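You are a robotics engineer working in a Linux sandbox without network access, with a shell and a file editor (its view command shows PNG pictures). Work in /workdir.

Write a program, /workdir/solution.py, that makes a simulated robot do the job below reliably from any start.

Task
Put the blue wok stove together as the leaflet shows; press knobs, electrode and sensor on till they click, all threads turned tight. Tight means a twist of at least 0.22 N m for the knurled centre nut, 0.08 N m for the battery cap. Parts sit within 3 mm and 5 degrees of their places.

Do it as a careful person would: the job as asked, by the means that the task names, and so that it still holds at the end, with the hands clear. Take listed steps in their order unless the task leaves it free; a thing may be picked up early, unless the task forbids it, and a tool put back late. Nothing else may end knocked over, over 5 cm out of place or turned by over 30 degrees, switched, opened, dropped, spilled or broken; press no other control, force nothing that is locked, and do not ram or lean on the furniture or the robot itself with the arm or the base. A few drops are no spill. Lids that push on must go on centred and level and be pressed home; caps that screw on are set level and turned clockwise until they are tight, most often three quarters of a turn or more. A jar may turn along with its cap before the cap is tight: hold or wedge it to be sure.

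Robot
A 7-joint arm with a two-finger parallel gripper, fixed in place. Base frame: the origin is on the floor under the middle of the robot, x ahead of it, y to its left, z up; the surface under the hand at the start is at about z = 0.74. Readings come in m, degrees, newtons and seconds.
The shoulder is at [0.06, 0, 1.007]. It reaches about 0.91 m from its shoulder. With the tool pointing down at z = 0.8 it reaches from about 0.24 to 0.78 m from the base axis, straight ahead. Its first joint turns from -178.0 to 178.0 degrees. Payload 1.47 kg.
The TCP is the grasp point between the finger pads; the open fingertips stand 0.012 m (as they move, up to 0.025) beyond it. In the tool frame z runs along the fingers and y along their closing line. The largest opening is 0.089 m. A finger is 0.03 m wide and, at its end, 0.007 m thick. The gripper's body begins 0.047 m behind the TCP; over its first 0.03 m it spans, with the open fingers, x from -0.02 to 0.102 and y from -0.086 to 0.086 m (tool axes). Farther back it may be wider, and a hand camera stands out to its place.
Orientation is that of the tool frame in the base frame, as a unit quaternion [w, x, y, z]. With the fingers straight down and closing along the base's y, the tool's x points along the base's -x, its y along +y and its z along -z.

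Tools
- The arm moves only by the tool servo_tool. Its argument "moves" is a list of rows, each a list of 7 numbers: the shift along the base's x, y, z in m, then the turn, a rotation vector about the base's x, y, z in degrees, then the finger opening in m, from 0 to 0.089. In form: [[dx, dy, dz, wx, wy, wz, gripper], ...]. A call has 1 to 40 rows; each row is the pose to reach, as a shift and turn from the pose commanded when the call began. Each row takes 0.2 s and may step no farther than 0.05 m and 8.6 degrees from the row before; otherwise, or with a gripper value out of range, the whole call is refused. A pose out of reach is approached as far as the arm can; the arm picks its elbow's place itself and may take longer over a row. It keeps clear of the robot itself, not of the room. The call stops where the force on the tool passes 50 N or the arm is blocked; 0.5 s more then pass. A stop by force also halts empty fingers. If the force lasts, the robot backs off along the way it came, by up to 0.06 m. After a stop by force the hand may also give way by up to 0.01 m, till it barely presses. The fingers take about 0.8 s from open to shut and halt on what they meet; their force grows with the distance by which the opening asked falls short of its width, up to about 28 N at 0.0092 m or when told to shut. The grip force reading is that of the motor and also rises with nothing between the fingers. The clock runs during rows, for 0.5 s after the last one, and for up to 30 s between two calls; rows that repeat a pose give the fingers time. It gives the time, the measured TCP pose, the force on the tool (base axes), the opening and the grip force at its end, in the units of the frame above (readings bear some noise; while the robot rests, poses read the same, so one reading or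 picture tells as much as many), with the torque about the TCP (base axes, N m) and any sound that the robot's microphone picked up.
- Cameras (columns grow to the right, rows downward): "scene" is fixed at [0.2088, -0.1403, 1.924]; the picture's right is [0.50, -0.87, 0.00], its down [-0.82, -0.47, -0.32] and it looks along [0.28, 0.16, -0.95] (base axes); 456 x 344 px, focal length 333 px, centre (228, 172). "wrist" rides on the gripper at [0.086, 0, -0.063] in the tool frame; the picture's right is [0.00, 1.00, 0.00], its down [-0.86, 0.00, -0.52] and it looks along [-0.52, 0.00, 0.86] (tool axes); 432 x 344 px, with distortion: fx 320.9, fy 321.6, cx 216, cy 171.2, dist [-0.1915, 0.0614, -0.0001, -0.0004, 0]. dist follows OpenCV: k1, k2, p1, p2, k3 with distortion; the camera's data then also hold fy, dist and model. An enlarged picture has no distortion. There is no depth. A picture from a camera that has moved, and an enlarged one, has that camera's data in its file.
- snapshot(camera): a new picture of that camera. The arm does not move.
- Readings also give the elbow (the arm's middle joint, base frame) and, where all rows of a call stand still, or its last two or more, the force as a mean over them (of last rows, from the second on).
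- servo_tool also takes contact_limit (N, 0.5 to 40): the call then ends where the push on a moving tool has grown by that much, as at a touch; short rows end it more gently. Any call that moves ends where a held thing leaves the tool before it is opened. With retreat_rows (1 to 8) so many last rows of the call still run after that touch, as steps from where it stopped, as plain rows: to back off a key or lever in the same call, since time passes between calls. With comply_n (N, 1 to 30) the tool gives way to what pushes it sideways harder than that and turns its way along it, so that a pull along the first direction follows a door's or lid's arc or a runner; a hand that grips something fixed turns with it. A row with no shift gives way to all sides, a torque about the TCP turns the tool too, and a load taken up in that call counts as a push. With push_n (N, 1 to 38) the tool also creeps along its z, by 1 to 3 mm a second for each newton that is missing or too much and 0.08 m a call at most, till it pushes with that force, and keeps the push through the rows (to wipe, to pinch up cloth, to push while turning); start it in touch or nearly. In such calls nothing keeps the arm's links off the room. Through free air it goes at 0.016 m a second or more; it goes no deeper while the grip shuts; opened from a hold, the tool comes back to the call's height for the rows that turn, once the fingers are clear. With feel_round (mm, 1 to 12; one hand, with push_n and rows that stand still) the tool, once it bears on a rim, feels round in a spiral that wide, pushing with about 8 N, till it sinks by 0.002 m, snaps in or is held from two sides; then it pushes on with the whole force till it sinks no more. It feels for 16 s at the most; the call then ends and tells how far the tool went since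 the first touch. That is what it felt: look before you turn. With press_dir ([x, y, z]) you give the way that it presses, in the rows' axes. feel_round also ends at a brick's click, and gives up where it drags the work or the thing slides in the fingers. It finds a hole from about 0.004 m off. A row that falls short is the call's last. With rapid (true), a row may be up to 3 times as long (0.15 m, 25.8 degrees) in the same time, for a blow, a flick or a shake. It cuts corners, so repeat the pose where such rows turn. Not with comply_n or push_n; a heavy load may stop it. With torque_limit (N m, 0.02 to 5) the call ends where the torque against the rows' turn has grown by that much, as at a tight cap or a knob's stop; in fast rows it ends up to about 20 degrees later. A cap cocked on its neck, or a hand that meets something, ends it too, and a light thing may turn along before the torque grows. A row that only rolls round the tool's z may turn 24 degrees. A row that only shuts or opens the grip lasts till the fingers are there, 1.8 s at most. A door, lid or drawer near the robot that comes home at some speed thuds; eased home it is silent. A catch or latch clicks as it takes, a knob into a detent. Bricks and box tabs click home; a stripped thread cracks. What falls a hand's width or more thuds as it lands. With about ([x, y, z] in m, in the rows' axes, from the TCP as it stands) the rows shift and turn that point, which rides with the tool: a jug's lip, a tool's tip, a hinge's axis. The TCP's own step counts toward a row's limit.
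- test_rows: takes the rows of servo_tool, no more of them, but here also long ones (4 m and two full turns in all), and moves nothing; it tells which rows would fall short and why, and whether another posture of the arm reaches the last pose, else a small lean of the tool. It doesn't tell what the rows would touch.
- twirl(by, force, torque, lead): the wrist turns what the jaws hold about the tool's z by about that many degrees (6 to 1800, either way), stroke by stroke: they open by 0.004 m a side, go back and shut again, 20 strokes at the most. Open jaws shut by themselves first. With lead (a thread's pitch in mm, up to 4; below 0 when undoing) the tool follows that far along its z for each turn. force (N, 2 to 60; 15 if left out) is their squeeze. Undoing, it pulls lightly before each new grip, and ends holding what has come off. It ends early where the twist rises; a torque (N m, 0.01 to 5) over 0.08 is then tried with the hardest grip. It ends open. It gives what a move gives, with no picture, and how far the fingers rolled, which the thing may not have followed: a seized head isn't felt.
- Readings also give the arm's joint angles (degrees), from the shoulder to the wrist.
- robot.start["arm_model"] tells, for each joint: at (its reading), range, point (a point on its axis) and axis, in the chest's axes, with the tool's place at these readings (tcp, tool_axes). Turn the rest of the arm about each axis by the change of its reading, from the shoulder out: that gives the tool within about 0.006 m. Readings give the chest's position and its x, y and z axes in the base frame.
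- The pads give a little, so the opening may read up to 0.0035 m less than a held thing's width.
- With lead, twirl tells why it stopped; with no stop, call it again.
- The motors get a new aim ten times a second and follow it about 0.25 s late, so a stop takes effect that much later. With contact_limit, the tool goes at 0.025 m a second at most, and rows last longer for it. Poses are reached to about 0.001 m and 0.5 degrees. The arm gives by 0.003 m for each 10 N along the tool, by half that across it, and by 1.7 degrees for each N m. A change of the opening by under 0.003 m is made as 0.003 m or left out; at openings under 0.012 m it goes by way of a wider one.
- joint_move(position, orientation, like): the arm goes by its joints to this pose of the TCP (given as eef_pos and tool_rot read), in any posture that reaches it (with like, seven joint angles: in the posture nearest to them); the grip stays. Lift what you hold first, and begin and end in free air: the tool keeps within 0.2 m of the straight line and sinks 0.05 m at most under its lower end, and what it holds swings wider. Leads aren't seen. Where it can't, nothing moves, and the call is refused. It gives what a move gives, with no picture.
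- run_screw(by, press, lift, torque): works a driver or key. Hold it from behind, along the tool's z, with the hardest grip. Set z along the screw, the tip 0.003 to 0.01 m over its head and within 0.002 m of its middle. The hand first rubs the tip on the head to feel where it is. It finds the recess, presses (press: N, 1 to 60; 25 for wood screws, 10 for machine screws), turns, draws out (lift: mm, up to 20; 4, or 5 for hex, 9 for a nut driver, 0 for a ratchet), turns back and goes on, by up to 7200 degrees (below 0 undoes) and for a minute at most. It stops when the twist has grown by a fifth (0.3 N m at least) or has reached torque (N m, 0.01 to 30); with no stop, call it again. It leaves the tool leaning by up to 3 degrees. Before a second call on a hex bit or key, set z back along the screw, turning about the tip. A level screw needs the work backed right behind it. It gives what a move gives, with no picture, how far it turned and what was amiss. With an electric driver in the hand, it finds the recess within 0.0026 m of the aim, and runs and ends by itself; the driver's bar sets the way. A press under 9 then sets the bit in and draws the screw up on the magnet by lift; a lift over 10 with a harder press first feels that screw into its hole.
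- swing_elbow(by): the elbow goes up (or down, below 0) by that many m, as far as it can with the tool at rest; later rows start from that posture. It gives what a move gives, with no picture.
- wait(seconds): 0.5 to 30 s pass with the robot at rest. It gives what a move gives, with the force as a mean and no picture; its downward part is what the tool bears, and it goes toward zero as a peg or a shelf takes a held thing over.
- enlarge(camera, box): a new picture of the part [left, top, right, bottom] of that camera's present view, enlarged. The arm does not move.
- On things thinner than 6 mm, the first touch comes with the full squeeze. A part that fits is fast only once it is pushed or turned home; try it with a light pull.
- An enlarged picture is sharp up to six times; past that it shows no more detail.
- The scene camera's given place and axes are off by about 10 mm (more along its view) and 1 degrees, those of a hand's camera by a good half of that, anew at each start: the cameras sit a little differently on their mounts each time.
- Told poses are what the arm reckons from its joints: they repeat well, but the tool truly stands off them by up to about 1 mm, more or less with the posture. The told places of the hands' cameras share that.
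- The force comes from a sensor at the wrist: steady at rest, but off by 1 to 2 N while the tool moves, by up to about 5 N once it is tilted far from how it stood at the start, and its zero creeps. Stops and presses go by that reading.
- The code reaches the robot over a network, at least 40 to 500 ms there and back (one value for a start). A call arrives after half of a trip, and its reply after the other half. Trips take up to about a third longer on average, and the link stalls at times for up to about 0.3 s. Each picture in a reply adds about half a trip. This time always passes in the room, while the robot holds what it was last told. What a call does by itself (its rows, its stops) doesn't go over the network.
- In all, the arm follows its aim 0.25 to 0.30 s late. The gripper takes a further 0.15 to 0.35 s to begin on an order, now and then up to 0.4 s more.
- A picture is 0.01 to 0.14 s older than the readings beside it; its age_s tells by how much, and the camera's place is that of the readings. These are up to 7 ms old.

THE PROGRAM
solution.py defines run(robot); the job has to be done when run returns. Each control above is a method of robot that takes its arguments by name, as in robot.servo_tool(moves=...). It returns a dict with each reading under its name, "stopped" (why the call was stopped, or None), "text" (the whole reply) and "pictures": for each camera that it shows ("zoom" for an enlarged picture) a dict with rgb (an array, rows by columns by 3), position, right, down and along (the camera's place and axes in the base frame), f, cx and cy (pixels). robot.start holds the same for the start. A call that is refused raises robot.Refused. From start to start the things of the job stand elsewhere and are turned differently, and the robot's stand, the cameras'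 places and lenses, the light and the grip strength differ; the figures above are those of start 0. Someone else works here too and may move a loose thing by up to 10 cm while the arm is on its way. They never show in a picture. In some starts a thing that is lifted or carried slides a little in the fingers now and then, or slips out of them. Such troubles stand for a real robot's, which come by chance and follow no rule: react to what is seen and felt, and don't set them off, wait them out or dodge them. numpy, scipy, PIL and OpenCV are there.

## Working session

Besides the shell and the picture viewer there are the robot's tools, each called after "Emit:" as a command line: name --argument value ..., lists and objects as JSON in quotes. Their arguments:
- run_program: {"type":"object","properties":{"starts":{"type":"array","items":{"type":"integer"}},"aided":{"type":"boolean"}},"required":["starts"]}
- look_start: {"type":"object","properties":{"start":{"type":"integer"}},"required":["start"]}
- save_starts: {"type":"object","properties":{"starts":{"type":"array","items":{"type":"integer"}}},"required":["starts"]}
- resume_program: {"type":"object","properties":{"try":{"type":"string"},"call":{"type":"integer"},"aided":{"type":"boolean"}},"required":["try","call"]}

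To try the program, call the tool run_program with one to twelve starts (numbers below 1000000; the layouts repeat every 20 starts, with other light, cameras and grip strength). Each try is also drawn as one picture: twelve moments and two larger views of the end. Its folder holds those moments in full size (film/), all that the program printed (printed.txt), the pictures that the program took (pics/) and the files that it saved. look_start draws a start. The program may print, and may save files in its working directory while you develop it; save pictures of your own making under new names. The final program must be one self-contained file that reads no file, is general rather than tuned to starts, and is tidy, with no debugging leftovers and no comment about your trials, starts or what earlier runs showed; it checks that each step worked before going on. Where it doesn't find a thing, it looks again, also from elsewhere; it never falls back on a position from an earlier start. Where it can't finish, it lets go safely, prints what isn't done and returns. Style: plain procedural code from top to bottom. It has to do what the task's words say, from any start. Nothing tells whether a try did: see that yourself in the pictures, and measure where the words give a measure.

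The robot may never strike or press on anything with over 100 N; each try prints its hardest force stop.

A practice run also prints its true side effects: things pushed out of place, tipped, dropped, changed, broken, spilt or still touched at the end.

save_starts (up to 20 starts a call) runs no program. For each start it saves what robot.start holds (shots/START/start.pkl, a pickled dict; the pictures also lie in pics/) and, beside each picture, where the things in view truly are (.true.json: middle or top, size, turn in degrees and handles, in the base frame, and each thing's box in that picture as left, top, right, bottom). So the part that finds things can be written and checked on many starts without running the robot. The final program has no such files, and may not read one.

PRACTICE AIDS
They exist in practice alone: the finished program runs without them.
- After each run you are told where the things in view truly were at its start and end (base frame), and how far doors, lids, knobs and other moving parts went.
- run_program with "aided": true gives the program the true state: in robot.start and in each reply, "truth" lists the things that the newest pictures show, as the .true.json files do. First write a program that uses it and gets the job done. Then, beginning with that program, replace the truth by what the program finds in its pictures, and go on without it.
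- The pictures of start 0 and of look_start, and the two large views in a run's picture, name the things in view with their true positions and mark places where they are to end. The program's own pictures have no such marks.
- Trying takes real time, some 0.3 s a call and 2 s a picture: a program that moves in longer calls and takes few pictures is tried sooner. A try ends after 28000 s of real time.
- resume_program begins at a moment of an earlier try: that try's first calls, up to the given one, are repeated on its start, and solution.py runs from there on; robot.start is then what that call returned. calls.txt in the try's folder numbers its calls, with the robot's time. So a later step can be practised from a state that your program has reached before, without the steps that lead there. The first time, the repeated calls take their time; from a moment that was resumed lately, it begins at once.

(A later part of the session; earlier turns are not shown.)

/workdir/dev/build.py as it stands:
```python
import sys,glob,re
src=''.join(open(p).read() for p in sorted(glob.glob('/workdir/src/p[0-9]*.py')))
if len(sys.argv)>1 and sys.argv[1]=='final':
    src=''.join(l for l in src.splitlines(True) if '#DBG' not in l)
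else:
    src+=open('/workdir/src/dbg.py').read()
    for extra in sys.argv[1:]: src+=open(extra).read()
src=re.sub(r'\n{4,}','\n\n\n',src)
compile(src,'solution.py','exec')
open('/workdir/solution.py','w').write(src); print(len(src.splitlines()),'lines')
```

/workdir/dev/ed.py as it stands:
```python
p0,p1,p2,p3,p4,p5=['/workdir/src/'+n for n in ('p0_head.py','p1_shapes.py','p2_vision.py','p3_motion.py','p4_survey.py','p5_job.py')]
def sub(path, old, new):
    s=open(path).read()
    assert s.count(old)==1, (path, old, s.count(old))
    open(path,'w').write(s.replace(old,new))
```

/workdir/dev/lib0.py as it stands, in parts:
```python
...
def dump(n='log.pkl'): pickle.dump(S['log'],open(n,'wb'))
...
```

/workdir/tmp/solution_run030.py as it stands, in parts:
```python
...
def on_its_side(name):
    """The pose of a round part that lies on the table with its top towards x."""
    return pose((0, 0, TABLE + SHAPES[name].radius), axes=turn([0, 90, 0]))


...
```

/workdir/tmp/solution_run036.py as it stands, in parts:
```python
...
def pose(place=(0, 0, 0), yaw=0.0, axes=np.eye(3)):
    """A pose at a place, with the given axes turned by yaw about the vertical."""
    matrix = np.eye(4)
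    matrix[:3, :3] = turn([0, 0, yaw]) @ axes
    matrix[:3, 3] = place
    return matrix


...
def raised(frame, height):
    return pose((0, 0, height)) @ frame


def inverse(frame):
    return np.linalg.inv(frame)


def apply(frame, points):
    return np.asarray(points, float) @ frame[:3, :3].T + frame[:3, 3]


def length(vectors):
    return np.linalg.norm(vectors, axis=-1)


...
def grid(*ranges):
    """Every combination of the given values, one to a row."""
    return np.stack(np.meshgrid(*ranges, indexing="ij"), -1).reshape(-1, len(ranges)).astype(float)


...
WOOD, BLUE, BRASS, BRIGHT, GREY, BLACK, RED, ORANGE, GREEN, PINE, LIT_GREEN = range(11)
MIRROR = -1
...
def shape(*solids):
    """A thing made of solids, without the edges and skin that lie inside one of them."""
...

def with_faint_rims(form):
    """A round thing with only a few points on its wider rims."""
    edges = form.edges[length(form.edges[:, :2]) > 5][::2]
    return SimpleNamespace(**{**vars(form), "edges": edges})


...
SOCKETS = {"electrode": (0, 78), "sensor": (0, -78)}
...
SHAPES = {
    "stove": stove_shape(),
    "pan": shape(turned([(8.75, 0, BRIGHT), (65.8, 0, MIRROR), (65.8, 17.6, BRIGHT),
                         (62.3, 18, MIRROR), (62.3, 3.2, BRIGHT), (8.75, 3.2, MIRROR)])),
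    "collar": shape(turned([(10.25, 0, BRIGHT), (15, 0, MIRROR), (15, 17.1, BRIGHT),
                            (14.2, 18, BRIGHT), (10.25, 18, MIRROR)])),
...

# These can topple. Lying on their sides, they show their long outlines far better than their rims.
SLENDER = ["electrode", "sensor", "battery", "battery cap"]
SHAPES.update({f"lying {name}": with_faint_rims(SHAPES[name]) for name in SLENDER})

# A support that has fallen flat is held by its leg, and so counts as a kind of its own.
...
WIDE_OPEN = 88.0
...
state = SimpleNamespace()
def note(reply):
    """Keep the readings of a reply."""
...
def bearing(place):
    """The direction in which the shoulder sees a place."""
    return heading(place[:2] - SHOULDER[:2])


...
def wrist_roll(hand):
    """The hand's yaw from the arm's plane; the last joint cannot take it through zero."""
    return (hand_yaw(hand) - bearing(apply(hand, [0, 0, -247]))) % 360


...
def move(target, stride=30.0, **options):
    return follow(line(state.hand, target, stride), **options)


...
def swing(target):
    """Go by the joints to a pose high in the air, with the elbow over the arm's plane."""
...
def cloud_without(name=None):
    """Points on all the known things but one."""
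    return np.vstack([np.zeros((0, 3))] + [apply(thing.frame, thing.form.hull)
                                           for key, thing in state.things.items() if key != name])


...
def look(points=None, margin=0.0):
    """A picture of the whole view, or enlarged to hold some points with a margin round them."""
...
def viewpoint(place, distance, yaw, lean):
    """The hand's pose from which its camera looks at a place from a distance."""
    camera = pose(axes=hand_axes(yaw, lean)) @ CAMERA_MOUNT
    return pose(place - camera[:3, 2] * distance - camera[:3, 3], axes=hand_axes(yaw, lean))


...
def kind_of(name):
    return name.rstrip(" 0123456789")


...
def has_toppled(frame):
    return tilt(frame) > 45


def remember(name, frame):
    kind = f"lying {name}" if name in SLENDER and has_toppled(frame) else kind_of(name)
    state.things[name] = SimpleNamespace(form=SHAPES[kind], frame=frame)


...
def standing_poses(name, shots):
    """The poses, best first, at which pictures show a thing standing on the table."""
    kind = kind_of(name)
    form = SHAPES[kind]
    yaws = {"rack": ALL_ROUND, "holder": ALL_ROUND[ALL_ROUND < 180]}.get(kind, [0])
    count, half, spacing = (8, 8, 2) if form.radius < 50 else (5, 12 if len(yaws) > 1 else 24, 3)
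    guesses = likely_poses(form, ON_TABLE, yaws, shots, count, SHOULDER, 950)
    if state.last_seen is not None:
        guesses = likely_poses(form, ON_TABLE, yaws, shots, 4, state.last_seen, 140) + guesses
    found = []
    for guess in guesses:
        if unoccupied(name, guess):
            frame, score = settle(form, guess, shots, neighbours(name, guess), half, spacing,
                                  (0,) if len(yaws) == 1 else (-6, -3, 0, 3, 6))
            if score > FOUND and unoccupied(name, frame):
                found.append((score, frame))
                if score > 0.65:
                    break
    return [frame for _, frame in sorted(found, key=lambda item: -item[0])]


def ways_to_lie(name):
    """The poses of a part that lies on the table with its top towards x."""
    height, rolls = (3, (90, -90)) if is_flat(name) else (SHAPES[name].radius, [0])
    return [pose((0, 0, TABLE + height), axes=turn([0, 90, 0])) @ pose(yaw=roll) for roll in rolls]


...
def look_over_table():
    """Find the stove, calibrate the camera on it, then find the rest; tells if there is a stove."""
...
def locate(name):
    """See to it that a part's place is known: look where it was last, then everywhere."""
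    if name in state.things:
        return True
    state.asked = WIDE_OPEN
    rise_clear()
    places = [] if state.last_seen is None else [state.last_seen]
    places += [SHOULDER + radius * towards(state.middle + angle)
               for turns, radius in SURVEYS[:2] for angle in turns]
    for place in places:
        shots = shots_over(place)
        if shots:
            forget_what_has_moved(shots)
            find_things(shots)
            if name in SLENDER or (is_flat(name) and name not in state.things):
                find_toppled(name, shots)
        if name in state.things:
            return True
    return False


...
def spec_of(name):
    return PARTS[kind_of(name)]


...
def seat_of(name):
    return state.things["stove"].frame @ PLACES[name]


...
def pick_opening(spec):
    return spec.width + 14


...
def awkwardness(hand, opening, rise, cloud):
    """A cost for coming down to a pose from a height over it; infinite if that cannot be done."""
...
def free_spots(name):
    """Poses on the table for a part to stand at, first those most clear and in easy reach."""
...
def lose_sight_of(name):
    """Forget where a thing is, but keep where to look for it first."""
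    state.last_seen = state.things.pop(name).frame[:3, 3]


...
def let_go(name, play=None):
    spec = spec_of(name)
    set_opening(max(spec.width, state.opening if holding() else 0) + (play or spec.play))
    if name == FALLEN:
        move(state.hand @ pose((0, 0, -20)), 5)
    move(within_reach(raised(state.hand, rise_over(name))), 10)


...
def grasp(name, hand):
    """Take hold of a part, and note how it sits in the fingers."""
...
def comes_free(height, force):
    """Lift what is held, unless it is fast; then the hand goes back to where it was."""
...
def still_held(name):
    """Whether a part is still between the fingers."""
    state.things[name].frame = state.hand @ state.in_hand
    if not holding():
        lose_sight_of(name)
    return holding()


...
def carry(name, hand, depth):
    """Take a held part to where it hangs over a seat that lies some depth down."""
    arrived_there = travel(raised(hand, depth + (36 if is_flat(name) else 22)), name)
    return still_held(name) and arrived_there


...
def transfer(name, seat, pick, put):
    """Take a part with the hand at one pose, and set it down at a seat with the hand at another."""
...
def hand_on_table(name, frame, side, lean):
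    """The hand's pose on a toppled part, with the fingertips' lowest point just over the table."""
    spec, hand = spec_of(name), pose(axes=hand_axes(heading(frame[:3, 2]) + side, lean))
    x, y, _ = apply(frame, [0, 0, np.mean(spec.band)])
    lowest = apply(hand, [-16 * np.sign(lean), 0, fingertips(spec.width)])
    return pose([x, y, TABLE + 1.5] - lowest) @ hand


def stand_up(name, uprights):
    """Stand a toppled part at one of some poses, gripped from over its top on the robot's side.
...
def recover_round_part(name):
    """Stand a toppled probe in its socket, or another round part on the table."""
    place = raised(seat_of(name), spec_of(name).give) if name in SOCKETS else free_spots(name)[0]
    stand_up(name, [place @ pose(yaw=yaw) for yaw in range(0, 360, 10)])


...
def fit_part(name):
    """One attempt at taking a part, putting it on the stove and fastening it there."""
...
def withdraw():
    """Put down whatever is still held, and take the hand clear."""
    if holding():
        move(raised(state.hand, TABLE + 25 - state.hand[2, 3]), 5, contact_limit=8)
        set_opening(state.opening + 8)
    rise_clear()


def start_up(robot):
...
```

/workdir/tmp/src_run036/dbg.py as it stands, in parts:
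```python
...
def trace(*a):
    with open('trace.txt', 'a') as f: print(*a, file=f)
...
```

View /workdir/runs/036_start152/film.png

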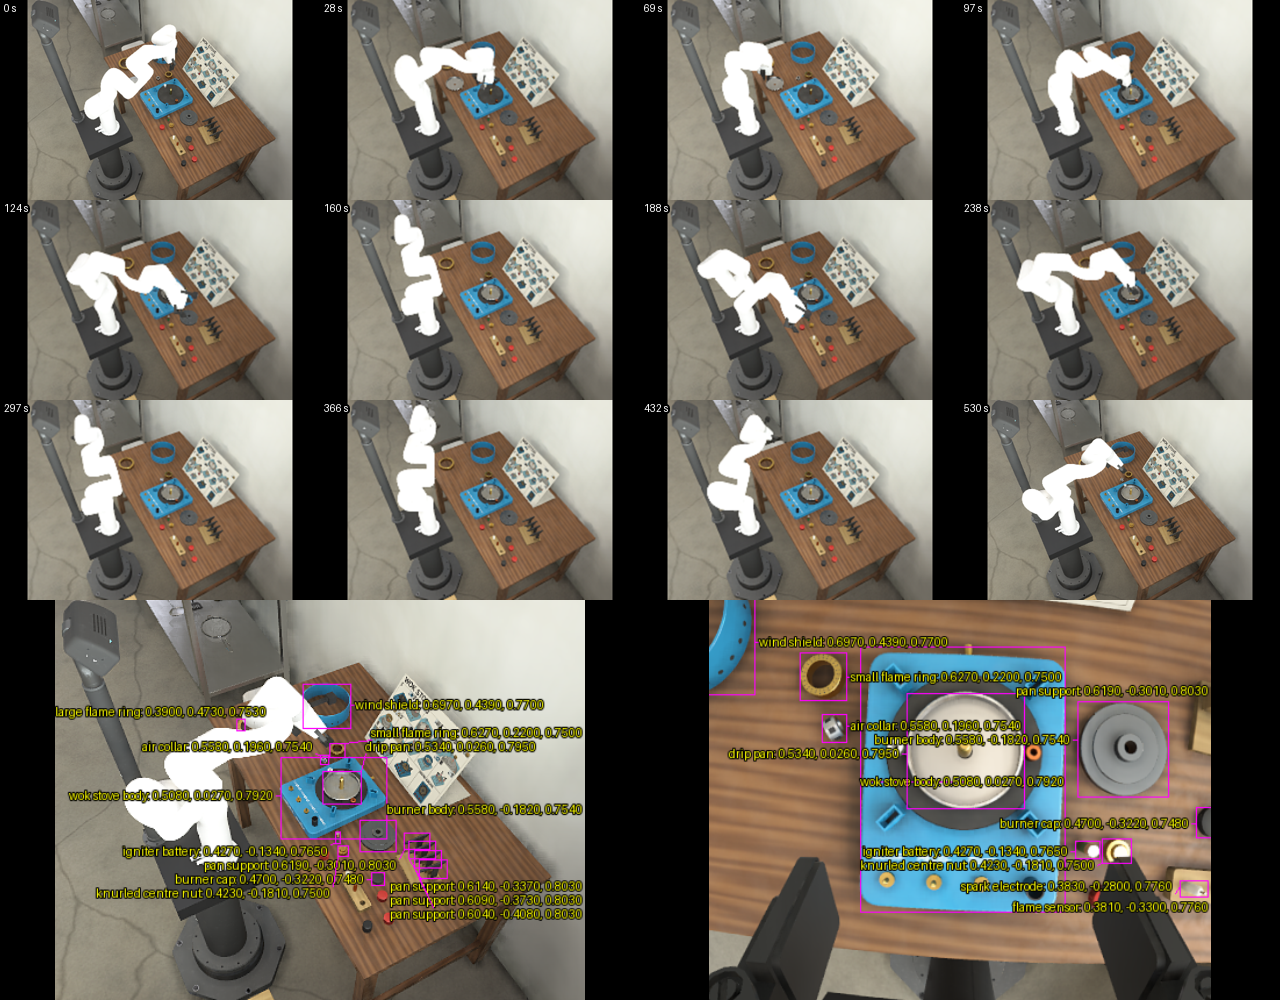

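```bash
cd /workdir && ls runs/036_start152/pics/*.png | sed -n '/06[4-9]_\|07[0-8]_/p' | xargs -n1 basename | tr '\n' ' '; python3 - <<'E'
import cv2,numpy as np,glob
fs=[f for f in sorted(glob.glob('/workdir/runs/036_start152/pics/0[67][0-9]_*.png')) if 66<=int(f.split('/')[-1][:3])<=78]
ims=[cv2.putText(cv2.resize(cv2.imread(f),(432,344)),f.split('/')[-1],(5,20),0,.6,(0,255,255),2) for f in fs][:9]
while len(ims)%3: ims.append(ims[0]*0)
cv2.imwrite('/workdir/tmp/a.png',np.vstack([np.hstack(ims[i:i+3]) for i in range(0,len(ims),3)]))
E
```

```text
064_zoom.png 073_zoom.png 074_zoom.png 077_zoom.png 
```

View /workdir/tmp/a.png

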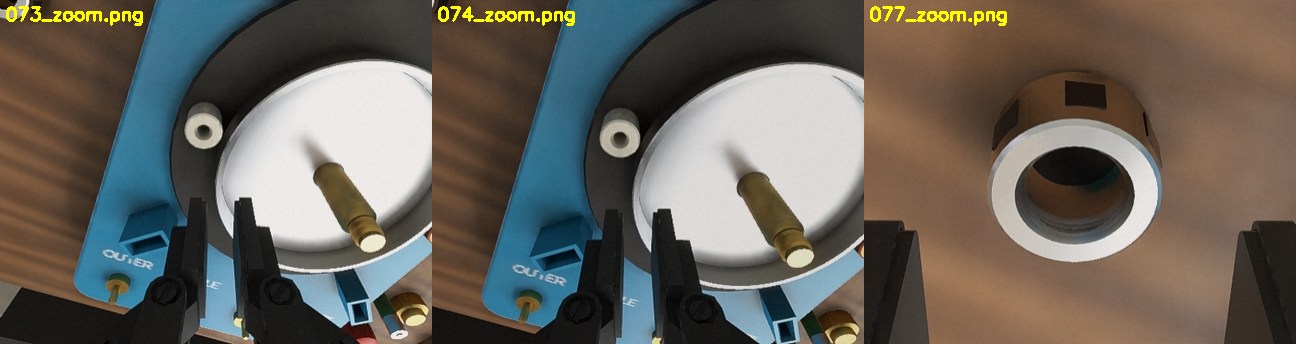

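```bash
cd /workdir && ls runs/036_start152/pics/*.png | xargs -n1 basename | sed -n 44,62p | tr '\n' ' '; python3 - <<'E'
import cv2,numpy as np,glob
fs=[f for f in sorted(glob.glob('/workdir/runs/036_start152/pics/*.png')) if int(f.split('/')[-1][:3])>=77][:6]
ims=[cv2.putText(cv2.resize(cv2.imread(f),(432,344)),f.split('/')[-1],(5,20),0,.6,(0,255,255),2) for f in fs]
while len(ims)%3: ims.append(ims[0]*0)
cv2.imwrite('/workdir/tmp/a.png',np.vstack([np.hstack(ims[i:i+3]) for i in range(0,len(ims),3)]))
E
```

```text
088_zoom.png 089_zoom.png 090_zoom.png 091_zoom.png 094_zoom.png 095_zoom.png 096_zoom.png 097_zoom.png 099_zoom.png 100_zoom.png 101_zoom.png 102_zoom.png 105_zoom.png 106_zoom.png 107_zoom.png 108_zoom.png 110_zoom.png 111_zoom.png 112_zoom.png 
```

View /workdir/tmp/a.png

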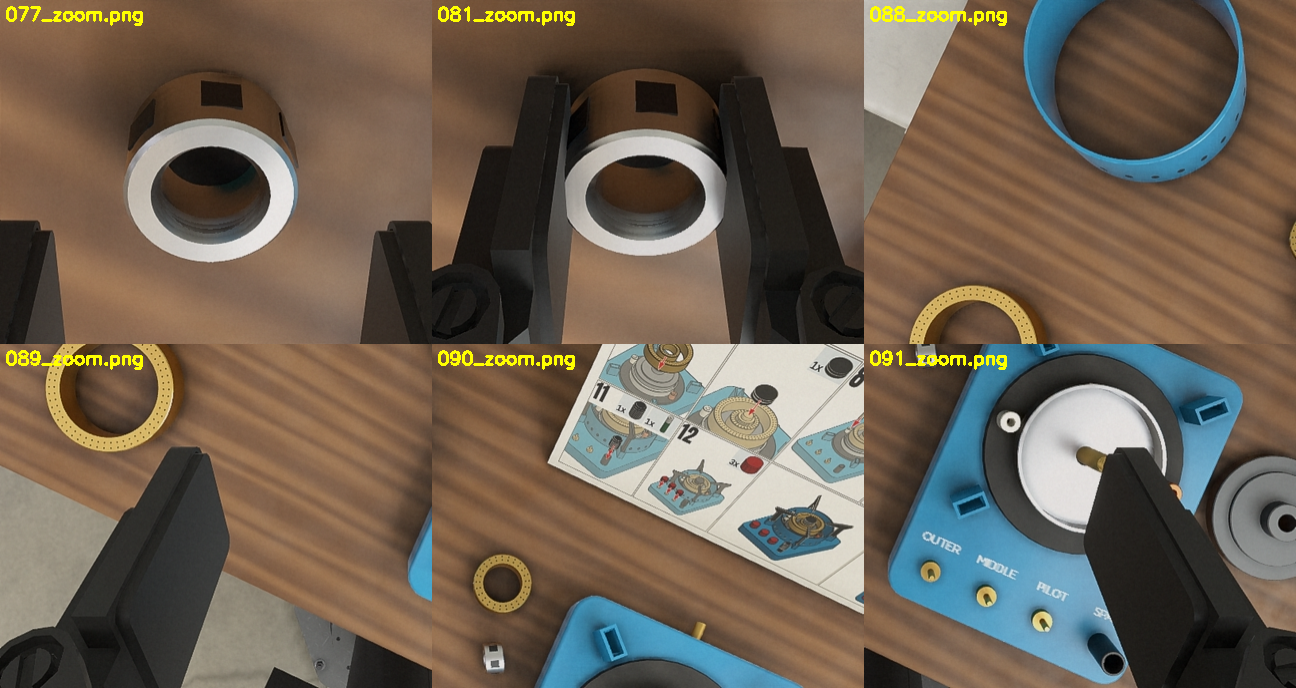

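```bash
cd /workdir && for d in runs/0[12]*_start* runs/03[01]_start*; do if [ -f $d/trace.txt ] && grep -q "^== pan" $d/trace.txt; then echo -n "x"; grep -A3 "left the tool" $d/trace.txt | grep LOST | sed "s|^|\n$(basename $d) |" | sed 's/(array//g' | cut -c1-175; fi; done | grep -v "^x*$" ; echo; ls -d runs/0[12]*_start* runs/03[01]_start* | while read d; do [ -f $d/trace.txt ] && grep -q "^== pan" $d/trace.txt && echo $d; done | wc -l
```

```text
014_start4   LOST shield [ 834.19 -168.22  773.36] [([ 835., -170.,   30.]), 'tilt', 0)]
014_start9   LOST pan [415.28 310.5  775.1 ] [([412., 313.,   9.]), 'tilt', 0)]
018_start10   LOST shield [713.85 515.94 864.68] [([712., 497.,  30.]), 'tilt', 0)]
018_start10   LOST support 4 [ 709.24 -210.07  787.3 ] [([ 690., -201.,   63.]), 'tilt', 5), ([573.,  64.,  91.]), 'tilt', 0), ([575., 202.,  91.]), 'tilt', 0), ([438., 204., 
018_start7   LOST burner cap [ 446.78 -414.79  740.17] [([ 431., -411.,    8.]), 'tilt', 0)]
027_start44   LOST burner [ 265.39 -463.9   767.3 ] [([ 266., -464.,   14.]), 'tilt', 0)]
028_start60   LOST shield [690.09 394.56 776.5 ] [([688., 394.,  30.]), 'tilt', 0)]
028_start63   LOST large ring [400.78 416.74 771.6 ] [([400., 416.,  13.]), 'tilt', 0)]
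028_start63   LOST large ring [401.12 417.49 844.58] [([386., 421.,  13.]), 'tilt', 0)]
028_start64   LOST support 2 [ 206.85 -599.27  786.9 ] [([ 517., -310.,   91.]), 'tilt', 0), ([ 192., -588.,   63.]), 'tilt', 0), ([ 167., -613.,   63.]), 'tilt', 0), ([ 140.,
028_start68   LOST nut [  22.48 -671.98  769.2 ] [([  23., -670.,   10.]), 'tilt', 0)]
028_start71   LOST small ring [ 615.22 -215.03  856.9 ] [([ 615., -207.,   10.]), 'tilt', 0)]
031_start119   LOST burner cap [561.62 -90.75 870.6 ] [([562., -96.,   8.]), 'tilt', 0)]

77
```

```bash
cd /workdir && sed -n 1,149p src/p2_vision.py | sed -n '/^# The gripper\|^CAMERA_MOUNT\|^BODY_BOXES/,/^def new_shot/p' | head -70; cat > tmp/exp8.py <<'E'

def run(robot):
    state.robot, state.things, state.fitted = robot, {}, []
    state.offset, state.calibration, state.asked = np.zeros(3), np.eye(4), WIDE_OPEN
    state.last_seen = None
    state.stove_in_doubt = state.clicked = state.slipped = False
    state.truth = None
    note(robot.wait(seconds=0.5))
    wrist = robot.snapshot(camera='wrist')['pictures']['wrist']
    state.picture_size, state.focal = np.array(wrist["rgb"].shape[1::-1], float), wrist["f"]
    state.wood = np.array([4.77, .26, 0.])
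    p = np.array([558., 196., 754.])
    for yaw, lean, d in ((211, 31.2, 200), (121, 0, 170), (301, 0, 170), (211, 0, 170)):
        swing(viewpoint(p, d + 60, yaw, lean)); move(viewpoint(p, d, yaw, lean))
        s = look(p + grid((-15, 15), (-15, 15), (-15, 15)), 4)
    print(robot.snapshot(camera='wrist').get('truth'))
E
python3 dev/build.py tmp/exp8.py
```

```text
CAMERA_MOUNT = pose((86.17, 0, -63.18),
                    axes=np.array([[0, -0.85582, -0.51728], [1, 0, 0], [0, -0.51728, 0.85582]]))


def fingertips(opening):
    """How far the fingertips stand beyond the TCP."""
    return float(np.sqrt(55 ** 2 - (opening / 2 - 8.95) ** 2) - 30.04)


def finger_boxes(opening):
    """The low and high corners of the boxes that hold the two fingers."""
    tip, gap = fingertips(opening), opening / 2
    one = np.array([[[-16, gap, tip - 41], [16, gap + 7, tip]],
                    [[-9, gap, tip - 41], [9, gap + 14, tip - 6]],
                    [[-15, gap, tip - 71], [15, gap + 16, tip - 41]],
                    [[-8, gap, tip - 85], [8, gap + 45, tip - 50]]])
    other = one.copy()
    other[:, :, 1] = -one[:, ::-1, 1]
    return np.vstack([one, other])


BODY_BOXES = np.array([[[-24, -56, -100], [24, 56, -47]],
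                       [[-40, -56, -260], [40, 56, -100]],
                       [[-56, -19, -126], [0, 19, -82]],
                       [[0, -22, -130], [106, 22, -60]]], float)


# ---------------------------------------------------------------------------------------------
# Pictures: what is seen of a thing, how well that agrees with a picture, and the best pose
# ---------------------------------------------------------------------------------------------

# Each paint's range of brightness, warmth and yellowness, measured from the table's wood.
PAINT_RANGES = np.array([
    [[-0.70, 0.40], [-0.15, 0.11], [-0.06, 0.05]],
    [[-1.50, 0.90], [-2.00, -0.40], [-0.10, 0.90]],
    [[-0.35, 0.90], [-0.22, 0.35], [0.07, 0.35]],
    [[0.08, 2.00], [-0.36, -0.12], [-0.05, 0.09]],
    [[-0.75, 0.50], [-0.36, -0.16], [-0.05, 0.06]],
    [[-3.00, 0.08], [-0.36, -0.11], [-0.06, 0.09]],
    [[-1.60, 0.60], [-0.10, 0.60], [-0.90, -0.12]],
    [[-1.60, 0.50], [0.13, 1.00], [-0.16, 0.16]],
    [[-1.60, -0.20], [-0.40, 0.15], [0.16, 0.90]],
    [[-0.80, 0.70], [-0.18, 0.22], [0.05, 0.26]],
    [[-0.70, 0.50], [-0.45, -0.12], [0.27, 0.90]]], np.float32)
PAINT_SOFTNESS = np.array([0.25, 0.06, 0.04], np.float32)


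def tints(rgb):
    """Brightness, warmth and yellowness of colours."""
    red, green, blue = np.moveaxis(np.log(np.asarray(rgb, np.float32) + 8), -1, 0)
    return np.stack([(red + green + blue) / 3, (red - blue) / 2, green - (red + blue) / 2], -1)


def wood_tint(pictures):
    """The usual tint of the table top in some pictures of it."""
    values = np.vstack([tints(cv2.blur(picture["rgb"], (5, 5))[::4, ::4]).reshape(-1, 3)
                        for picture in pictures])
    brown = (values[:, 1] > 0.14) & (values[:, 1] < 0.45) & (np.abs(values[:, 2]) < 0.08)
    return np.median(values[brown & (values[:, 0] > 4.2)], 0)


def paint_odds(rgb, wood):
    """For every pixel and paint, from 0 to 255: how well the one suits the other."""
    values = tints(rgb) - wood
    odds = np.empty((len(PAINT_RANGES), *rgb.shape[:2]), np.uint8)
    for paint, (low, high) in enumerate(np.swapaxes(PAINT_RANGES, 1, 2)):
        depth = np.clip(np.minimum(values - low, high - values) / PAINT_SOFTNESS + 0.5, 0, 1)
        odds[paint] = 255 * depth[..., 0] * depth[..., 1] * depth[..., 2]
    glare = rgb[..., :2].min(-1) > 235
    odds[BRASS, glare] = np.maximum(odds[BRASS, glare], 180)
2132 lines
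```

Emit:
resume_program --try "036_start152" --call 74 --aided true

```text
start 152: the program ran to its end; ended at 140 s after 15 calls; force stops 0; side effects: none; picture: runs/037_start152/film.png
truly, at the start (base frame, m): wok stove body middle [0.508, 0.027, 0.792], turned -89.0 degrees; drip pan middle [0.363, 0.259, 0.749], turned -87.0 degrees; air collar middle [0.54, 0.225, 0.749], turned 48.0 degrees; burner body middle [0.558, -0.182, 0.754], turned -87.0 degrees; large flame ring middle [0.39, 0.473, 0.753], turned 147.0 degrees; small flame ring middle [0.627, 0.22, 0.75], turned -74.0 degrees; burner cap middle [0.47, -0.322, 0.748], turned -100.0 degrees; wind shield middle [0.697, 0.439, 0.77], turned 46.0 degrees; igniter battery middle [0.427, -0.134, 0.765], turned 163.0 degrees; pan support middle [0.619, -0.301, 0.803], turned -8.0 degrees; pan support middle [0.614, -0.337, 0.803], turned -8.0 degrees; pan support middle [0.609, -0.373, 0.803], turned -8.0 degrees; pan support middle [0.604, -0.408, 0.803], turned -8.0 degrees; knurled centre nut middle [0.423, -0.181, 0.75], turned -116.0 degrees; battery cap middle [0.353, -0.452, 0.757], turned 154.0 degrees; valve knob middle [0.361, -0.167, 0.751], turned -87.0 degrees
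truly, at the end (base frame, m): wok stove body middle [0.508, 0.027, 0.792], turned -89.0 degrees; drip pan middle [0.534, 0.026, 0.795], turned -111.0 degrees; air collar middle [0.558, 0.196, 0.754], turned 31.0 degrees; burner body middle [0.558, -0.182, 0.754], turned -87.0 degrees; small flame ring middle [0.627, 0.22, 0.75], turned -74.0 degrees; burner cap middle [0.47, -0.322, 0.748], turned -100.0 degrees; wind shield middle [0.697, 0.439, 0.77], turned 46.0 degrees; igniter battery middle [0.427, -0.134, 0.765], turned 163.0 degrees; pan support middle [0.619, -0.301, 0.803], turned -8.0 degrees; pan support middle [0.614, -0.337, 0.803], turned -8.0 degrees; pan support middle [0.609, -0.373, 0.803], turned -8.0 degrees; pan support middle [0.604, -0.408, 0.803], turned -8.0 degrees; knurled centre nut middle [0.423, -0.181, 0.75], turned -116.0 degrees; battery cap middle [0.353, -0.452, 0.757], turned 154.0 degrees; valve knob middle [0.361, -0.167, 0.751], turned -87.0 degrees; valve knob middle [0.448, -0.385, 0.751], turned 7.0 degrees
[{'name': 'wok stove body', 'centre': [0.508, 0.027, 0.792], 'size': [0.24, 0.328, 0.103], 'yaw': -89.0, 'tilt': 0, 'foot_top_z': [0.74, 0.843]}, {'name': 'drip pan', 'centre': [0.534, 0.026, 0.795], 'size': [0.132, 0.132, 0.018], 'yaw': -111.0, 'tilt': 0, 'foot_top_z': [0.786, 0.804]}, {'name': 'air collar', 'centre': [0.558, 0.196, 0.754], 'size': [0.03, 0.03, 0.018], 'yaw': 31.0, 'tilt': 90, 'foot_top_z': [0.734, 0.773]}, {'name': 'burner body', 'centre': [0.558, -0.182, 0.754], 'size': [0.122, 0.122, 0.028], 'yaw': -87.0, 'tilt': 0, 'foot_top_z': [0.74, 0.768]}, {'name': 'large flame ring', 'centre': [0.39, 0.473, 0.753], 'size': [0.122, 0.122, 0.026], 'yaw': 147.0, 'tilt': 0, 'foot_top_z': [0.74, 0.766]}, {'name': 'small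 flame ring', 'centre': [0.627, 0.22, 0.75], 'size': [0.056, 0.056, 0.02], 'yaw': -74.0, 'tilt': 0, 'foot_top_z': [0.74, 0.76]}, {'name': 'burner cap', 'centre': [0.47, -0.322, 0.748], 'size': [0.042, 0.042, 0.016], 'yaw': -100.0, 'tilt': 0, 'foot_top_z': [0.74, 0.756]}, {'name': 'wind shield', 'centre': [0.697, 0.439, 0.77], 'size': [0.195, 0.195, 0.06], 'yaw': 46.0, 'tilt': 0, 'foot_top_z': [0.74, 0.8]}, {'name': 'igniter battery', 'centre': [0.427, -0.134, 0.765], 'size': [0.014, 0.014, 0.05], 'yaw': 163.0, 'tilt': 0, 'foot_top_z': [0.74, 0.79]}, {'name': 'pan support', 'centre': [0.619, -0.301, 0.803], 'size': [0.088, 0.006, 0.103], 'yaw': -8.0, 'tilt': 0, 'foot_top_z': [0.752, 0.855]}, {'name': 'pan support', 'centre': [0.614, -0.337, 0.803], 'size': [0.088, 0.006, 0.103], 'yaw': -8.0, 'tilt': 0, 'foot_top_z': [0.752, 0.855]}, {'name': 'pan support', 'centre': [0.609, -0.373, 0.803], 'size': [0.088, 0.006, 0.103], 'yaw': -8.0, 'tilt': 0, 'foot_top_z': [0.752, 0.855]}, {'name': 'pan support', 'centre': [0.604, -0.408, 0.803], 'size': [0.088, 0.006, 0.103], 'yaw': -8.0, 'tilt': 0, 'foot_top_z': [0.752, 0.855]}, {'name': 'knurled centre nut', 'centre': [0.423, -0.181, 0.75], 'size': [0.034, 0.034, 0.021], 'yaw': -116.0, 'tilt': 0, 'foot_top_z': [0.74, 0.761]}, {'name': 'battery cap', 'centre': [0.353, -0.452, 0.757], 'size': [0.03, 0.03, 0.034], 'yaw': 154.0, 'tilt': 0, 'foot_top_z': [0.74, 0.774]}, {'name': 'valve knob', 'centre': [0.361, -0.167, 0.751], 'size': [0.034, 0.034, 0.022], 'yaw': -87.0, 'tilt': 0, 'foot_top_z': [0.74, 0.762]}]
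```

```bash
cd /workdir && python3 - <<'E'
import cv2,numpy as np,glob
fs=sorted(glob.glob('/workdir/runs/037_start152/pics/*zoom.png'))[-4:]
ims=[cv2.resize(cv2.imread(f),None,fx=1.4,fy=1.4,interpolation=cv2.INTER_CUBIC) for f in fs]
cv2.imwrite('/workdir/tmp/a.png',np.vstack([np.hstack(ims[i:i+2]) for i in range(0,len(ims),2)]))
E
```

```text
(no output)
```

View /workdir/tmp/a.png

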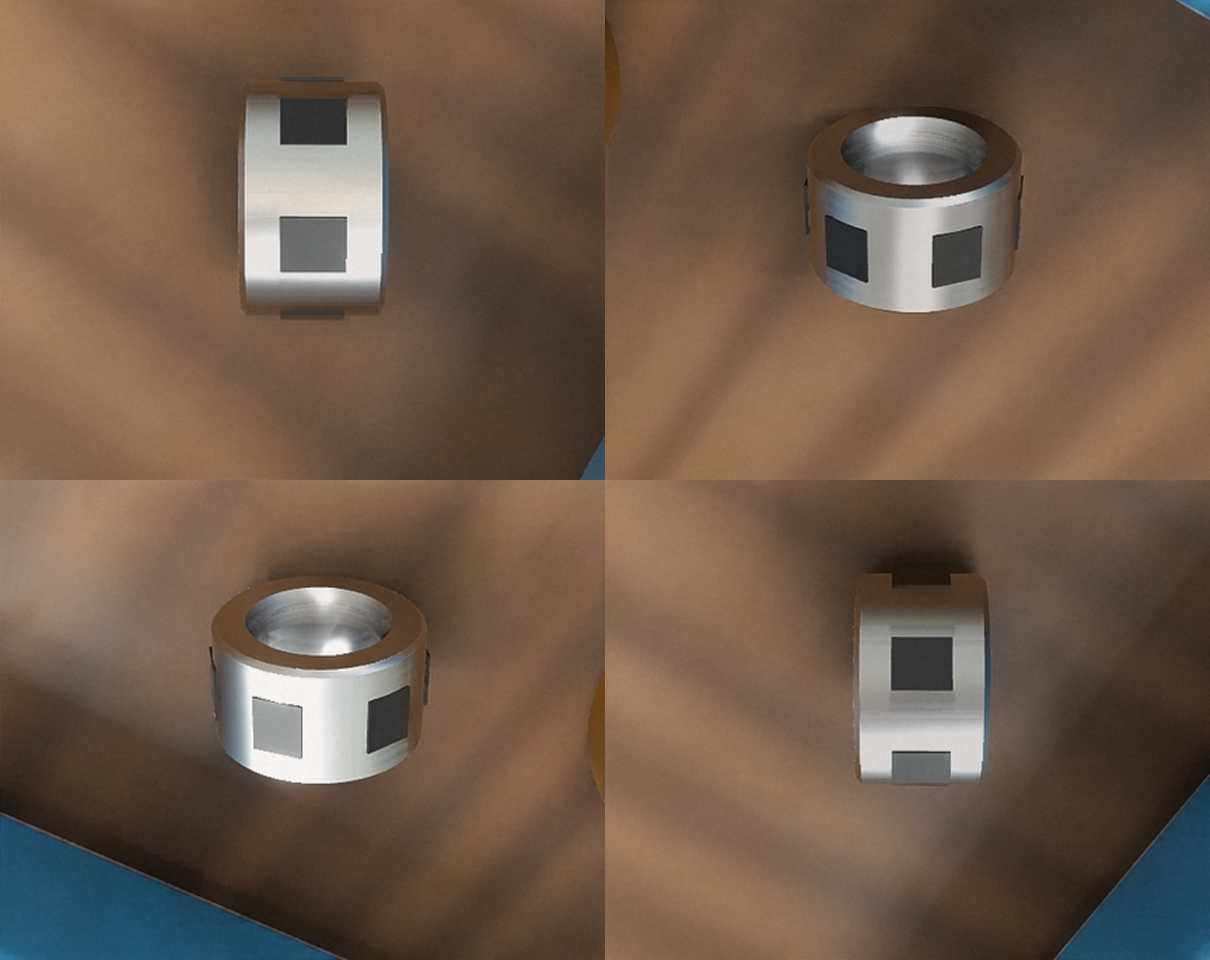

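```bash
cd /workdir && cat > tmp/e.py <<'E'
exec(open('/workdir/dev/ed.py').read())
sub(p1,'''def with_faint_rims(form):
    """A round thing with only a few points on its wider rims."""
    edges = form.edges[length(form.edges[:, :2]) > 5][::2]
    return SimpleNamespace(**{**vars(form), "edges": edges})
''','''def on_its_side(form, wall_paint):
    """A round thing as it looks when toppled: its rims are faint, and shiny walls catch light."""
    edges, skin = form.edges[length(form.edges[:, :2]) > 5][::2], form.skin.copy()
    skin[skin[:, 6] == MIRROR, 6] = wall_paint
    return SimpleNamespace(**{**vars(form), "edges": edges, "skin": skin})
''')
sub(p1,'''# These can topple. Lying on their sides, they show their long outlines far better than their rims.
SLENDER = ["electrode", "sensor", "battery", "battery cap"]
SHAPES.update({f"lying {name}": with_faint_rims(SHAPES[name]) for name in SLENDER})
''','''# The round parts that can come to rest on their sides, and the paint that their walls then show.
TOPPLING = {"electrode": MIRROR, "sensor": MIRROR, "battery": MIRROR, "battery cap": BLACK,
            "collar": BRIGHT, "nut": BRASS, "small ring": BRASS, "burner cap": BLACK, "knob": RED}
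SHAPES.update({f"lying {kind}": on_its_side(SHAPES[kind], paint)
               for kind, paint in TOPPLING.items()})
''')
sub(p4,'''    kind = f"lying {name}" if name in SLENDER and has_toppled(frame) else kind_of(name)
    state.things[name] = SimpleNamespace(form=SHAPES[kind], frame=frame)
''','''    kind = kind_of(name)
    form = SHAPES[f"lying {kind}" if kind in TOPPLING and has_toppled(frame) else kind]
    state.things[name] = SimpleNamespace(form=form, frame=frame)
''')
sub(p4,'''(SHAPES[name].radius, [0])''','''(SHAPES[kind_of(name)].radius, [0])''')
sub(p4,'''            if name in SLENDER or (is_flat''','''            if kind_of(name) in TOPPLING or (is_flat''')
sub(p5,'''    """The hand's pose on a toppled part, with the fingertips' lowest point just over the table."""
''','''    """The hand's pose on a toppled part, with the fingertips' lowest point just over the table.

    That point keeps far enough from the part's foot for the fingers not to reach much past it.
    """
''')
sub(p5,'''apply(frame, [0, 0, np.mean(spec.band)])
    lowest''','''apply(frame, [0, 0, max(np.mean(spec.band), 18.5)])
    lowest''')
sub(p5,'''    place = raised(seat_of(name), spec_of(name).give) if name in SOCKETS else free_spots(name)[0]
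    stand_up(name, [place @ pose(yaw=yaw) for yaw in range(0, 360, 10)])
''','''    if name in SOCKETS:
        place = raised(seat_of(name), spec_of(name).give)
    else:
        place = raised(free_spots(name)[0], 3.5)
    stand_up(name, [place @ pose(yaw=yaw) for yaw in range(0, 360, 10)])
    if name in state.things and name not in SOCKETS and not has_toppled(state.things[name].frame):
        lose_sight_of(name)
''')
E
python3 tmp/e.py; grep -n SLENDER src/*.py; cat > tmp/exp9.py <<'E'

def run(robot):
    import traceback
    try:
        start_up(robot); look_over_table()
        rng = np.random.default_rng(int(abs(state.things['stove'].frame[0, 3]) * 100))
        for name in ['pan', 'collar', 'burner', 'nut', 'large ring', 'small ring', 'burner cap', 'knob 1']:
            trace('==', name, state.reply['clock'])
            if kind_of(name) in TOPPLING:
                spec, thing = spec_of(name), state.things[name]
                cloud = cloud_without(name)
                ways = []
                for spot in free_spots(name)[::6]:
                    top = bearing(spot[:3, 3]) + 180 + rng.uniform(-15, 15)
                    seat = pose((*spot[:2, 3], 0), top) @ ways_to_lie(name)[0]
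                    for lean in (51, 57):
                        put = hand_on_table(name, seat, 0, lean)
                        for yaw in range(0, 360, 10):
                            pick = raised(thing.frame @ pose(yaw=yaw) @ inverse(seat) @ put, 3.5)
                            if abs(wrist_roll(pick) - 180) < 60:
                                ways.append((awkwardness(pick, pick_opening(spec), 45, cloud) + awkwardness(put, pick_opening(spec), 45, cloud), pick, seat, put))
                c, pick, seat, put = min(ways, key=lambda w: w[0])
                if np.isfinite(c) and grasp(name, pick) and comes_free(35, 15) and still_held(name):
                    carry(name, put, 6); move(raised(put, 3.5), 5)
                    state.things[name].frame = state.hand @ state.in_hand
                    let_go(name); 
                    if name in ('collar', 'knob 1') or rng.uniform() < 0.3:
                        frame = state.things[name].frame = seat
                        remember(name, seat)
                        a = rng.choice([-1, 1]) * rng.uniform(40, 130)
                        m = apply(seat, thing.form.middle) * [1, 1, 0]
                        s2 = pose(m, a) @ pose(-m) @ seat
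                        pk = hand_on_table(name, seat, 0, 15)
                        transfer(name, s2, pk, s2 @ inverse(seat) @ pk)
                else: trace('  NOT LAID', c)
                if name in state.things: lose_sight_of(name)
            if not any(fit_part(name) for _ in range(8)): trace('FAILED', name); state.things.pop(name, None); continue
            state.fitted.append(name)
        withdraw()
    except Stop as e: trace('STOP', e)
    except Exception: trace(traceback.format_exc())
    trace('END', state.reply['clock'], 'cpu', round(time.process_time()))
    pickle.dump(_LOG, open('log.pkl', 'wb'))
E
python3 dev/build.py tmp/exp9.py; python3 dev/lint.py 300
```

```text
2171 lines
unused local keep shot
unused local run frame
undefined {'Stop'}
state never read set() never set set()
1474 334 info = (round(np.degrees(np.arcsin(-grip[0, 2]))), np.sign(grip[1, 3])
2077 419 _TRUE = {'wok stove body': 'stove', 'drip pan': 'pan', 'air collar': '
```

Emit:
run_program --starts '[152,3,8,19]' --aided true

```text
start 152: the program ran to its end; ended at 1790 s after 1265 calls; force stops 0; side effects: none; picture: runs/038_start152/film.png
truly, at the start (base frame, m): wok stove body middle [0.508, 0.027, 0.792], turned -89.0 degrees; drip pan middle [0.363, 0.259, 0.749], turned -87.0 degrees; air collar middle [0.54, 0.225, 0.749], turned 48.0 degrees; burner body middle [0.558, -0.182, 0.754], turned -87.0 degrees; large flame ring middle [0.39, 0.473, 0.753], turned 147.0 degrees; small flame ring middle [0.627, 0.22, 0.75], turned -74.0 degrees; burner cap middle [0.47, -0.322, 0.748], turned -100.0 degrees; wind shield middle [0.697, 0.439, 0.77], turned 46.0 degrees; igniter battery middle [0.427, -0.134, 0.765], turned 163.0 degrees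; pan support middle [0.619, -0.301, 0.803], turned -8.0 degrees; pan support middle [0.614, -0.337, 0.803], turned -8.0 degrees; pan support middle [0.609, -0.373, 0.803], turned -8.0 degrees; pan support middle [0.604, -0.408, 0.803], turned -8.0 degrees; knurled centre nut middle [0.423, -0.181, 0.75], turned -116.0 degrees; battery cap middle [0.353, -0.452, 0.757], turned 154.0 degrees; valve knob middle [0.361, -0.167, 0.751], turned -87.0 degrees
truly, at the end (base frame, m): wok stove body middle [0.508, 0.027, 0.792], turned -89.0 degrees; drip pan middle [0.534, 0.027, 0.795], turned -109.0 degrees; burner body middle [0.534, 0.027, 0.821], turned -66.0 degrees; large flame ring middle [0.535, 0.027, 0.832], turned 48.0 degrees; small flame ring middle [0.534, 0.028, 0.833], turned -134.0 degrees; burner cap middle [0.535, 0.027, 0.851], turned -34.0 degrees; wind shield middle [0.697, 0.439, 0.77], turned 46.0 degrees; igniter battery middle [0.427, -0.134, 0.765], turned 163.0 degrees; pan support middle [0.619, -0.301, 0.803], turned -8.0 degrees; pan support middle [0.614, -0.337, 0.803], turned -8.0 degrees; pan support middle [0.609, -0.373, 0.803], turned -8.0 degrees; pan support middle [0.604, -0.408, 0.803], turned -8.0 degrees; knurled centre nut middle [0.453, 0.244, 0.75], turned -83.0 degrees; spark electrode middle [0.383, -0.28, 0.776], turned -92.0 degrees; flame sensor middle [0.381, -0.33, 0.776], turned -92.0 degrees; battery cap middle [0.353, -0.452, 0.757], turned 154.0 degrees

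start 3: the program ran to its end; ended at 1126 s after 614 calls; force stops 0; side effects: none; picture: runs/038_start3/film.png
truly, at the start (base frame, m): wok stove body middle [0.524, 0.022, 0.792], turned -91.0 degrees; drip pan middle [0.426, 0.228, 0.749], turned -90.0 degrees; air collar middle [0.536, 0.182, 0.749], turned -29.0 degrees; burner body middle [0.602, -0.19, 0.754], turned -79.0 degrees; large flame ring middle [0.399, 0.415, 0.753], turned 73.0 degrees; small flame ring middle [0.745, 0.196, 0.75], turned -65.0 degrees; burner cap middle [0.793, -0.224, 0.748], turned 2.0 degrees; wind shield middle [0.635, 0.384, 0.77], turned 161.0 degrees; igniter battery middle [0.743, -0.274, 0.765], turned -174.0 degrees; pan support middle [0.618, -0.294, 0.803], turned -2.0 degrees; pan support middle [0.617, -0.33, 0.803], turned -2.0 degrees; pan support middle [0.616, -0.366, 0.803], turned -2.0 degrees; pan support middle [0.614, -0.402, 0.803], turned -2.0 degrees; knurled centre nut middle [0.367, -0.155, 0.75], turned 8.0 degrees; battery cap middle [0.554, -0.524, 0.757], turned 15.0 degrees; valve knob middle [0.376, -0.215, 0.751], turned -8.0 degrees
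truly, at the end (base frame, m): wok stove body middle [0.524, 0.022, 0.792], turned -91.0 degrees; drip pan middle [0.549, 0.022, 0.795], turned -105.0 degrees; burner body middle [0.55, 0.022, 0.821], turned -56.0 degrees; large flame ring middle [0.55, 0.022, 0.832], turned 49.0 degrees; small flame ring middle [0.551, 0.022, 0.833], turned -71.0 degrees; burner cap middle [0.551, 0.022, 0.857], turned 12.0 degrees; wind shield middle [0.635, 0.384, 0.77], turned 161.0 degrees; igniter battery middle [0.743, -0.274, 0.765], turned -174.0 degrees; pan support middle [0.618, -0.294, 0.803], turned -2.0 degrees; pan support middle [0.617, -0.33, 0.803], turned -2.0 degrees; pan support middle [0.616, -0.366, 0.803], turned -2.0 degrees; pan support middle [0.614, -0.402, 0.803], turned -2.0 degrees; battery cap middle [0.554, -0.524, 0.757], turned 15.0 degrees; valve knob middle [0.397, 0.11, 0.797], turned 156.0 degrees; valve knob middle [0.491, -0.172, 0.751], turned 79.0 degrees; valve knob middle [0.405, -0.348, 0.751], turned -62.0 degrees

start 8: the program ran to its end; ended at 2306 s after 1346 calls; force stops 0; side effects: none; picture: runs/038_start8/film.png
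truly, at the start (base frame, m): wok stove body middle [0.399, -0.286, 0.792], turned -135.0 degrees; drip pan middle [0.507, -0.081, 0.749], turned -139.0 degrees; air collar middle [0.489, 0.051, 0.749], turned 135.0 degrees; burner body middle [0.307, -0.49, 0.754], turned -143.0 degrees; large flame ring middle [0.616, 0.126, 0.753], turned -93.0 degrees; small flame ring middle [0.573, -0.22, 0.75], turned -132.0 degrees; burner cap middle [0.324, -0.714, 0.748], turned 167.0 degrees; wind shield middle [0.77, -0.128, 0.77], turned 31.0 degrees; igniter battery middle [0.14, -0.351, 0.765], turned -67.0 degrees; pan support middle [0.2, -0.546, 0.803], turned -38.0 degrees; pan support middle [0.178, -0.574, 0.803], turned -38.0 degrees; pan support middle [0.156, -0.602, 0.803], turned -38.0 degrees; pan support middle [0.134, -0.631, 0.803], turned -38.0 degrees; knurled centre nut middle [0.022, -0.671, 0.75], turned -115.0 degrees; spark electrode middle [0.053, -0.43, 0.776], turned -98.0 degrees; flame sensor middle [0.046, -0.479, 0.776], turned -98.0 degrees
truly, at the end (base frame, m): wok stove body middle [0.399, -0.285, 0.792], turned -135.0 degrees; drip pan middle [0.416, -0.304, 0.795], turned -158.0 degrees; burner body middle [0.417, -0.304, 0.821], turned -119.0 degrees; large flame ring middle [0.417, -0.303, 0.832], turned -174.0 degrees; small flame ring middle [0.417, -0.303, 0.833], turned -175.0 degrees; burner cap middle [0.418, -0.304, 0.857], turned -164.0 degrees; wind shield middle [0.77, -0.128, 0.77], turned 31.0 degrees; igniter battery middle [0.14, -0.351, 0.765], turned -67.0 degrees; pan support middle [0.2, -0.546, 0.803], turned -38.0 degrees; pan support middle [0.178, -0.574, 0.803], turned -38.0 degrees; pan support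 middle [0.156, -0.602, 0.803], turned -38.0 degrees; pan support middle [0.134, -0.631, 0.803], turned -38.0 degrees; spark electrode middle [0.053, -0.43, 0.776], turned -98.0 degrees; flame sensor middle [0.046, -0.479, 0.776], turned -98.0 degrees; battery cap middle [-0.001, -0.599, 0.757], turned -53.0 degrees; valve knob middle [0.519, 0.064, 0.751], turned -147.0 degrees

start 19: the program ran to its end; ended at 538 s after 416 calls; force stops 0; side effects: none; picture: runs/038_start19/film.png
truly, at the start (base frame, m): wok stove body middle [0.493, 0.095, 0.792], turned 86.0 degrees; drip pan middle [0.423, 0.366, 0.749], turned -19.0 degrees; air collar middle [0.563, 0.306, 0.749], turned -118.0 degrees; burner body middle [0.681, -0.162, 0.754], turned -99.0 degrees; large flame ring middle [0.402, 0.561, 0.753], turned -146.0 degrees; small flame ring middle [0.671, 0.27, 0.75], turned 97.0 degrees; burner cap middle [0.563, -0.091, 0.748], turned 79.0 degrees; wind shield middle [0.651, 0.481, 0.77], turned -168.0 degrees; igniter battery middle [0.74, -0.354, 0.765], turned 161.0 degrees; pan support middle [0.625, -0.262, 0.803], turned -2.0 degrees; pan support middle [0.623, -0.298, 0.803], turned -2.0 degrees; pan support middle [0.622, -0.334, 0.803], turned -2.0 degrees; pan support middle [0.621, -0.37, 0.803], turned -2.0 degrees; knurled centre nut middle [0.426, -0.075, 0.75], turned 138.0 degrees; battery cap middle [0.623, -0.47, 0.757], turned 0.0 degrees; valve knob middle [0.493, -0.131, 0.751], turned 132.0 degrees
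truly, at the end (base frame, m): wok stove body middle [0.493, 0.095, 0.792], turned 86.0 degrees; drip pan middle [0.466, 0.096, 0.795], turned -48.0 degrees; burner body middle [0.467, 0.097, 0.821], turned -73.0 degrees; large flame ring middle [0.402, 0.561, 0.753], turned -146.0 degrees; small flame ring middle [0.671, 0.27, 0.75], turned 97.0 degrees; burner cap middle [0.563, -0.091, 0.748], turned 79.0 degrees; wind shield middle [0.651, 0.481, 0.77], turned -168.0 degrees; igniter battery middle [0.74, -0.354, 0.765], turned 161.0 degrees; pan support middle [0.625, -0.262, 0.803], turned -2.0 degrees; pan support middle [0.623, -0.298, 0.803], turned -2.0 degrees; pan support middle [0.622, -0.334, 0.803], turned -2.0 degrees; pan support middle [0.621, -0.37, 0.803], turned -2.0 degrees; knurled centre nut middle [0.457, 0.394, 0.756], turned 134.0 degrees; battery cap middle [0.623, -0.47, 0.757], turned 0.0 degrees; valve knob middle [0.493, -0.131, 0.751], turned 132.0 degrees; valve knob middle [0.502, -0.378, 0.751], turned -105.0 degrees
```

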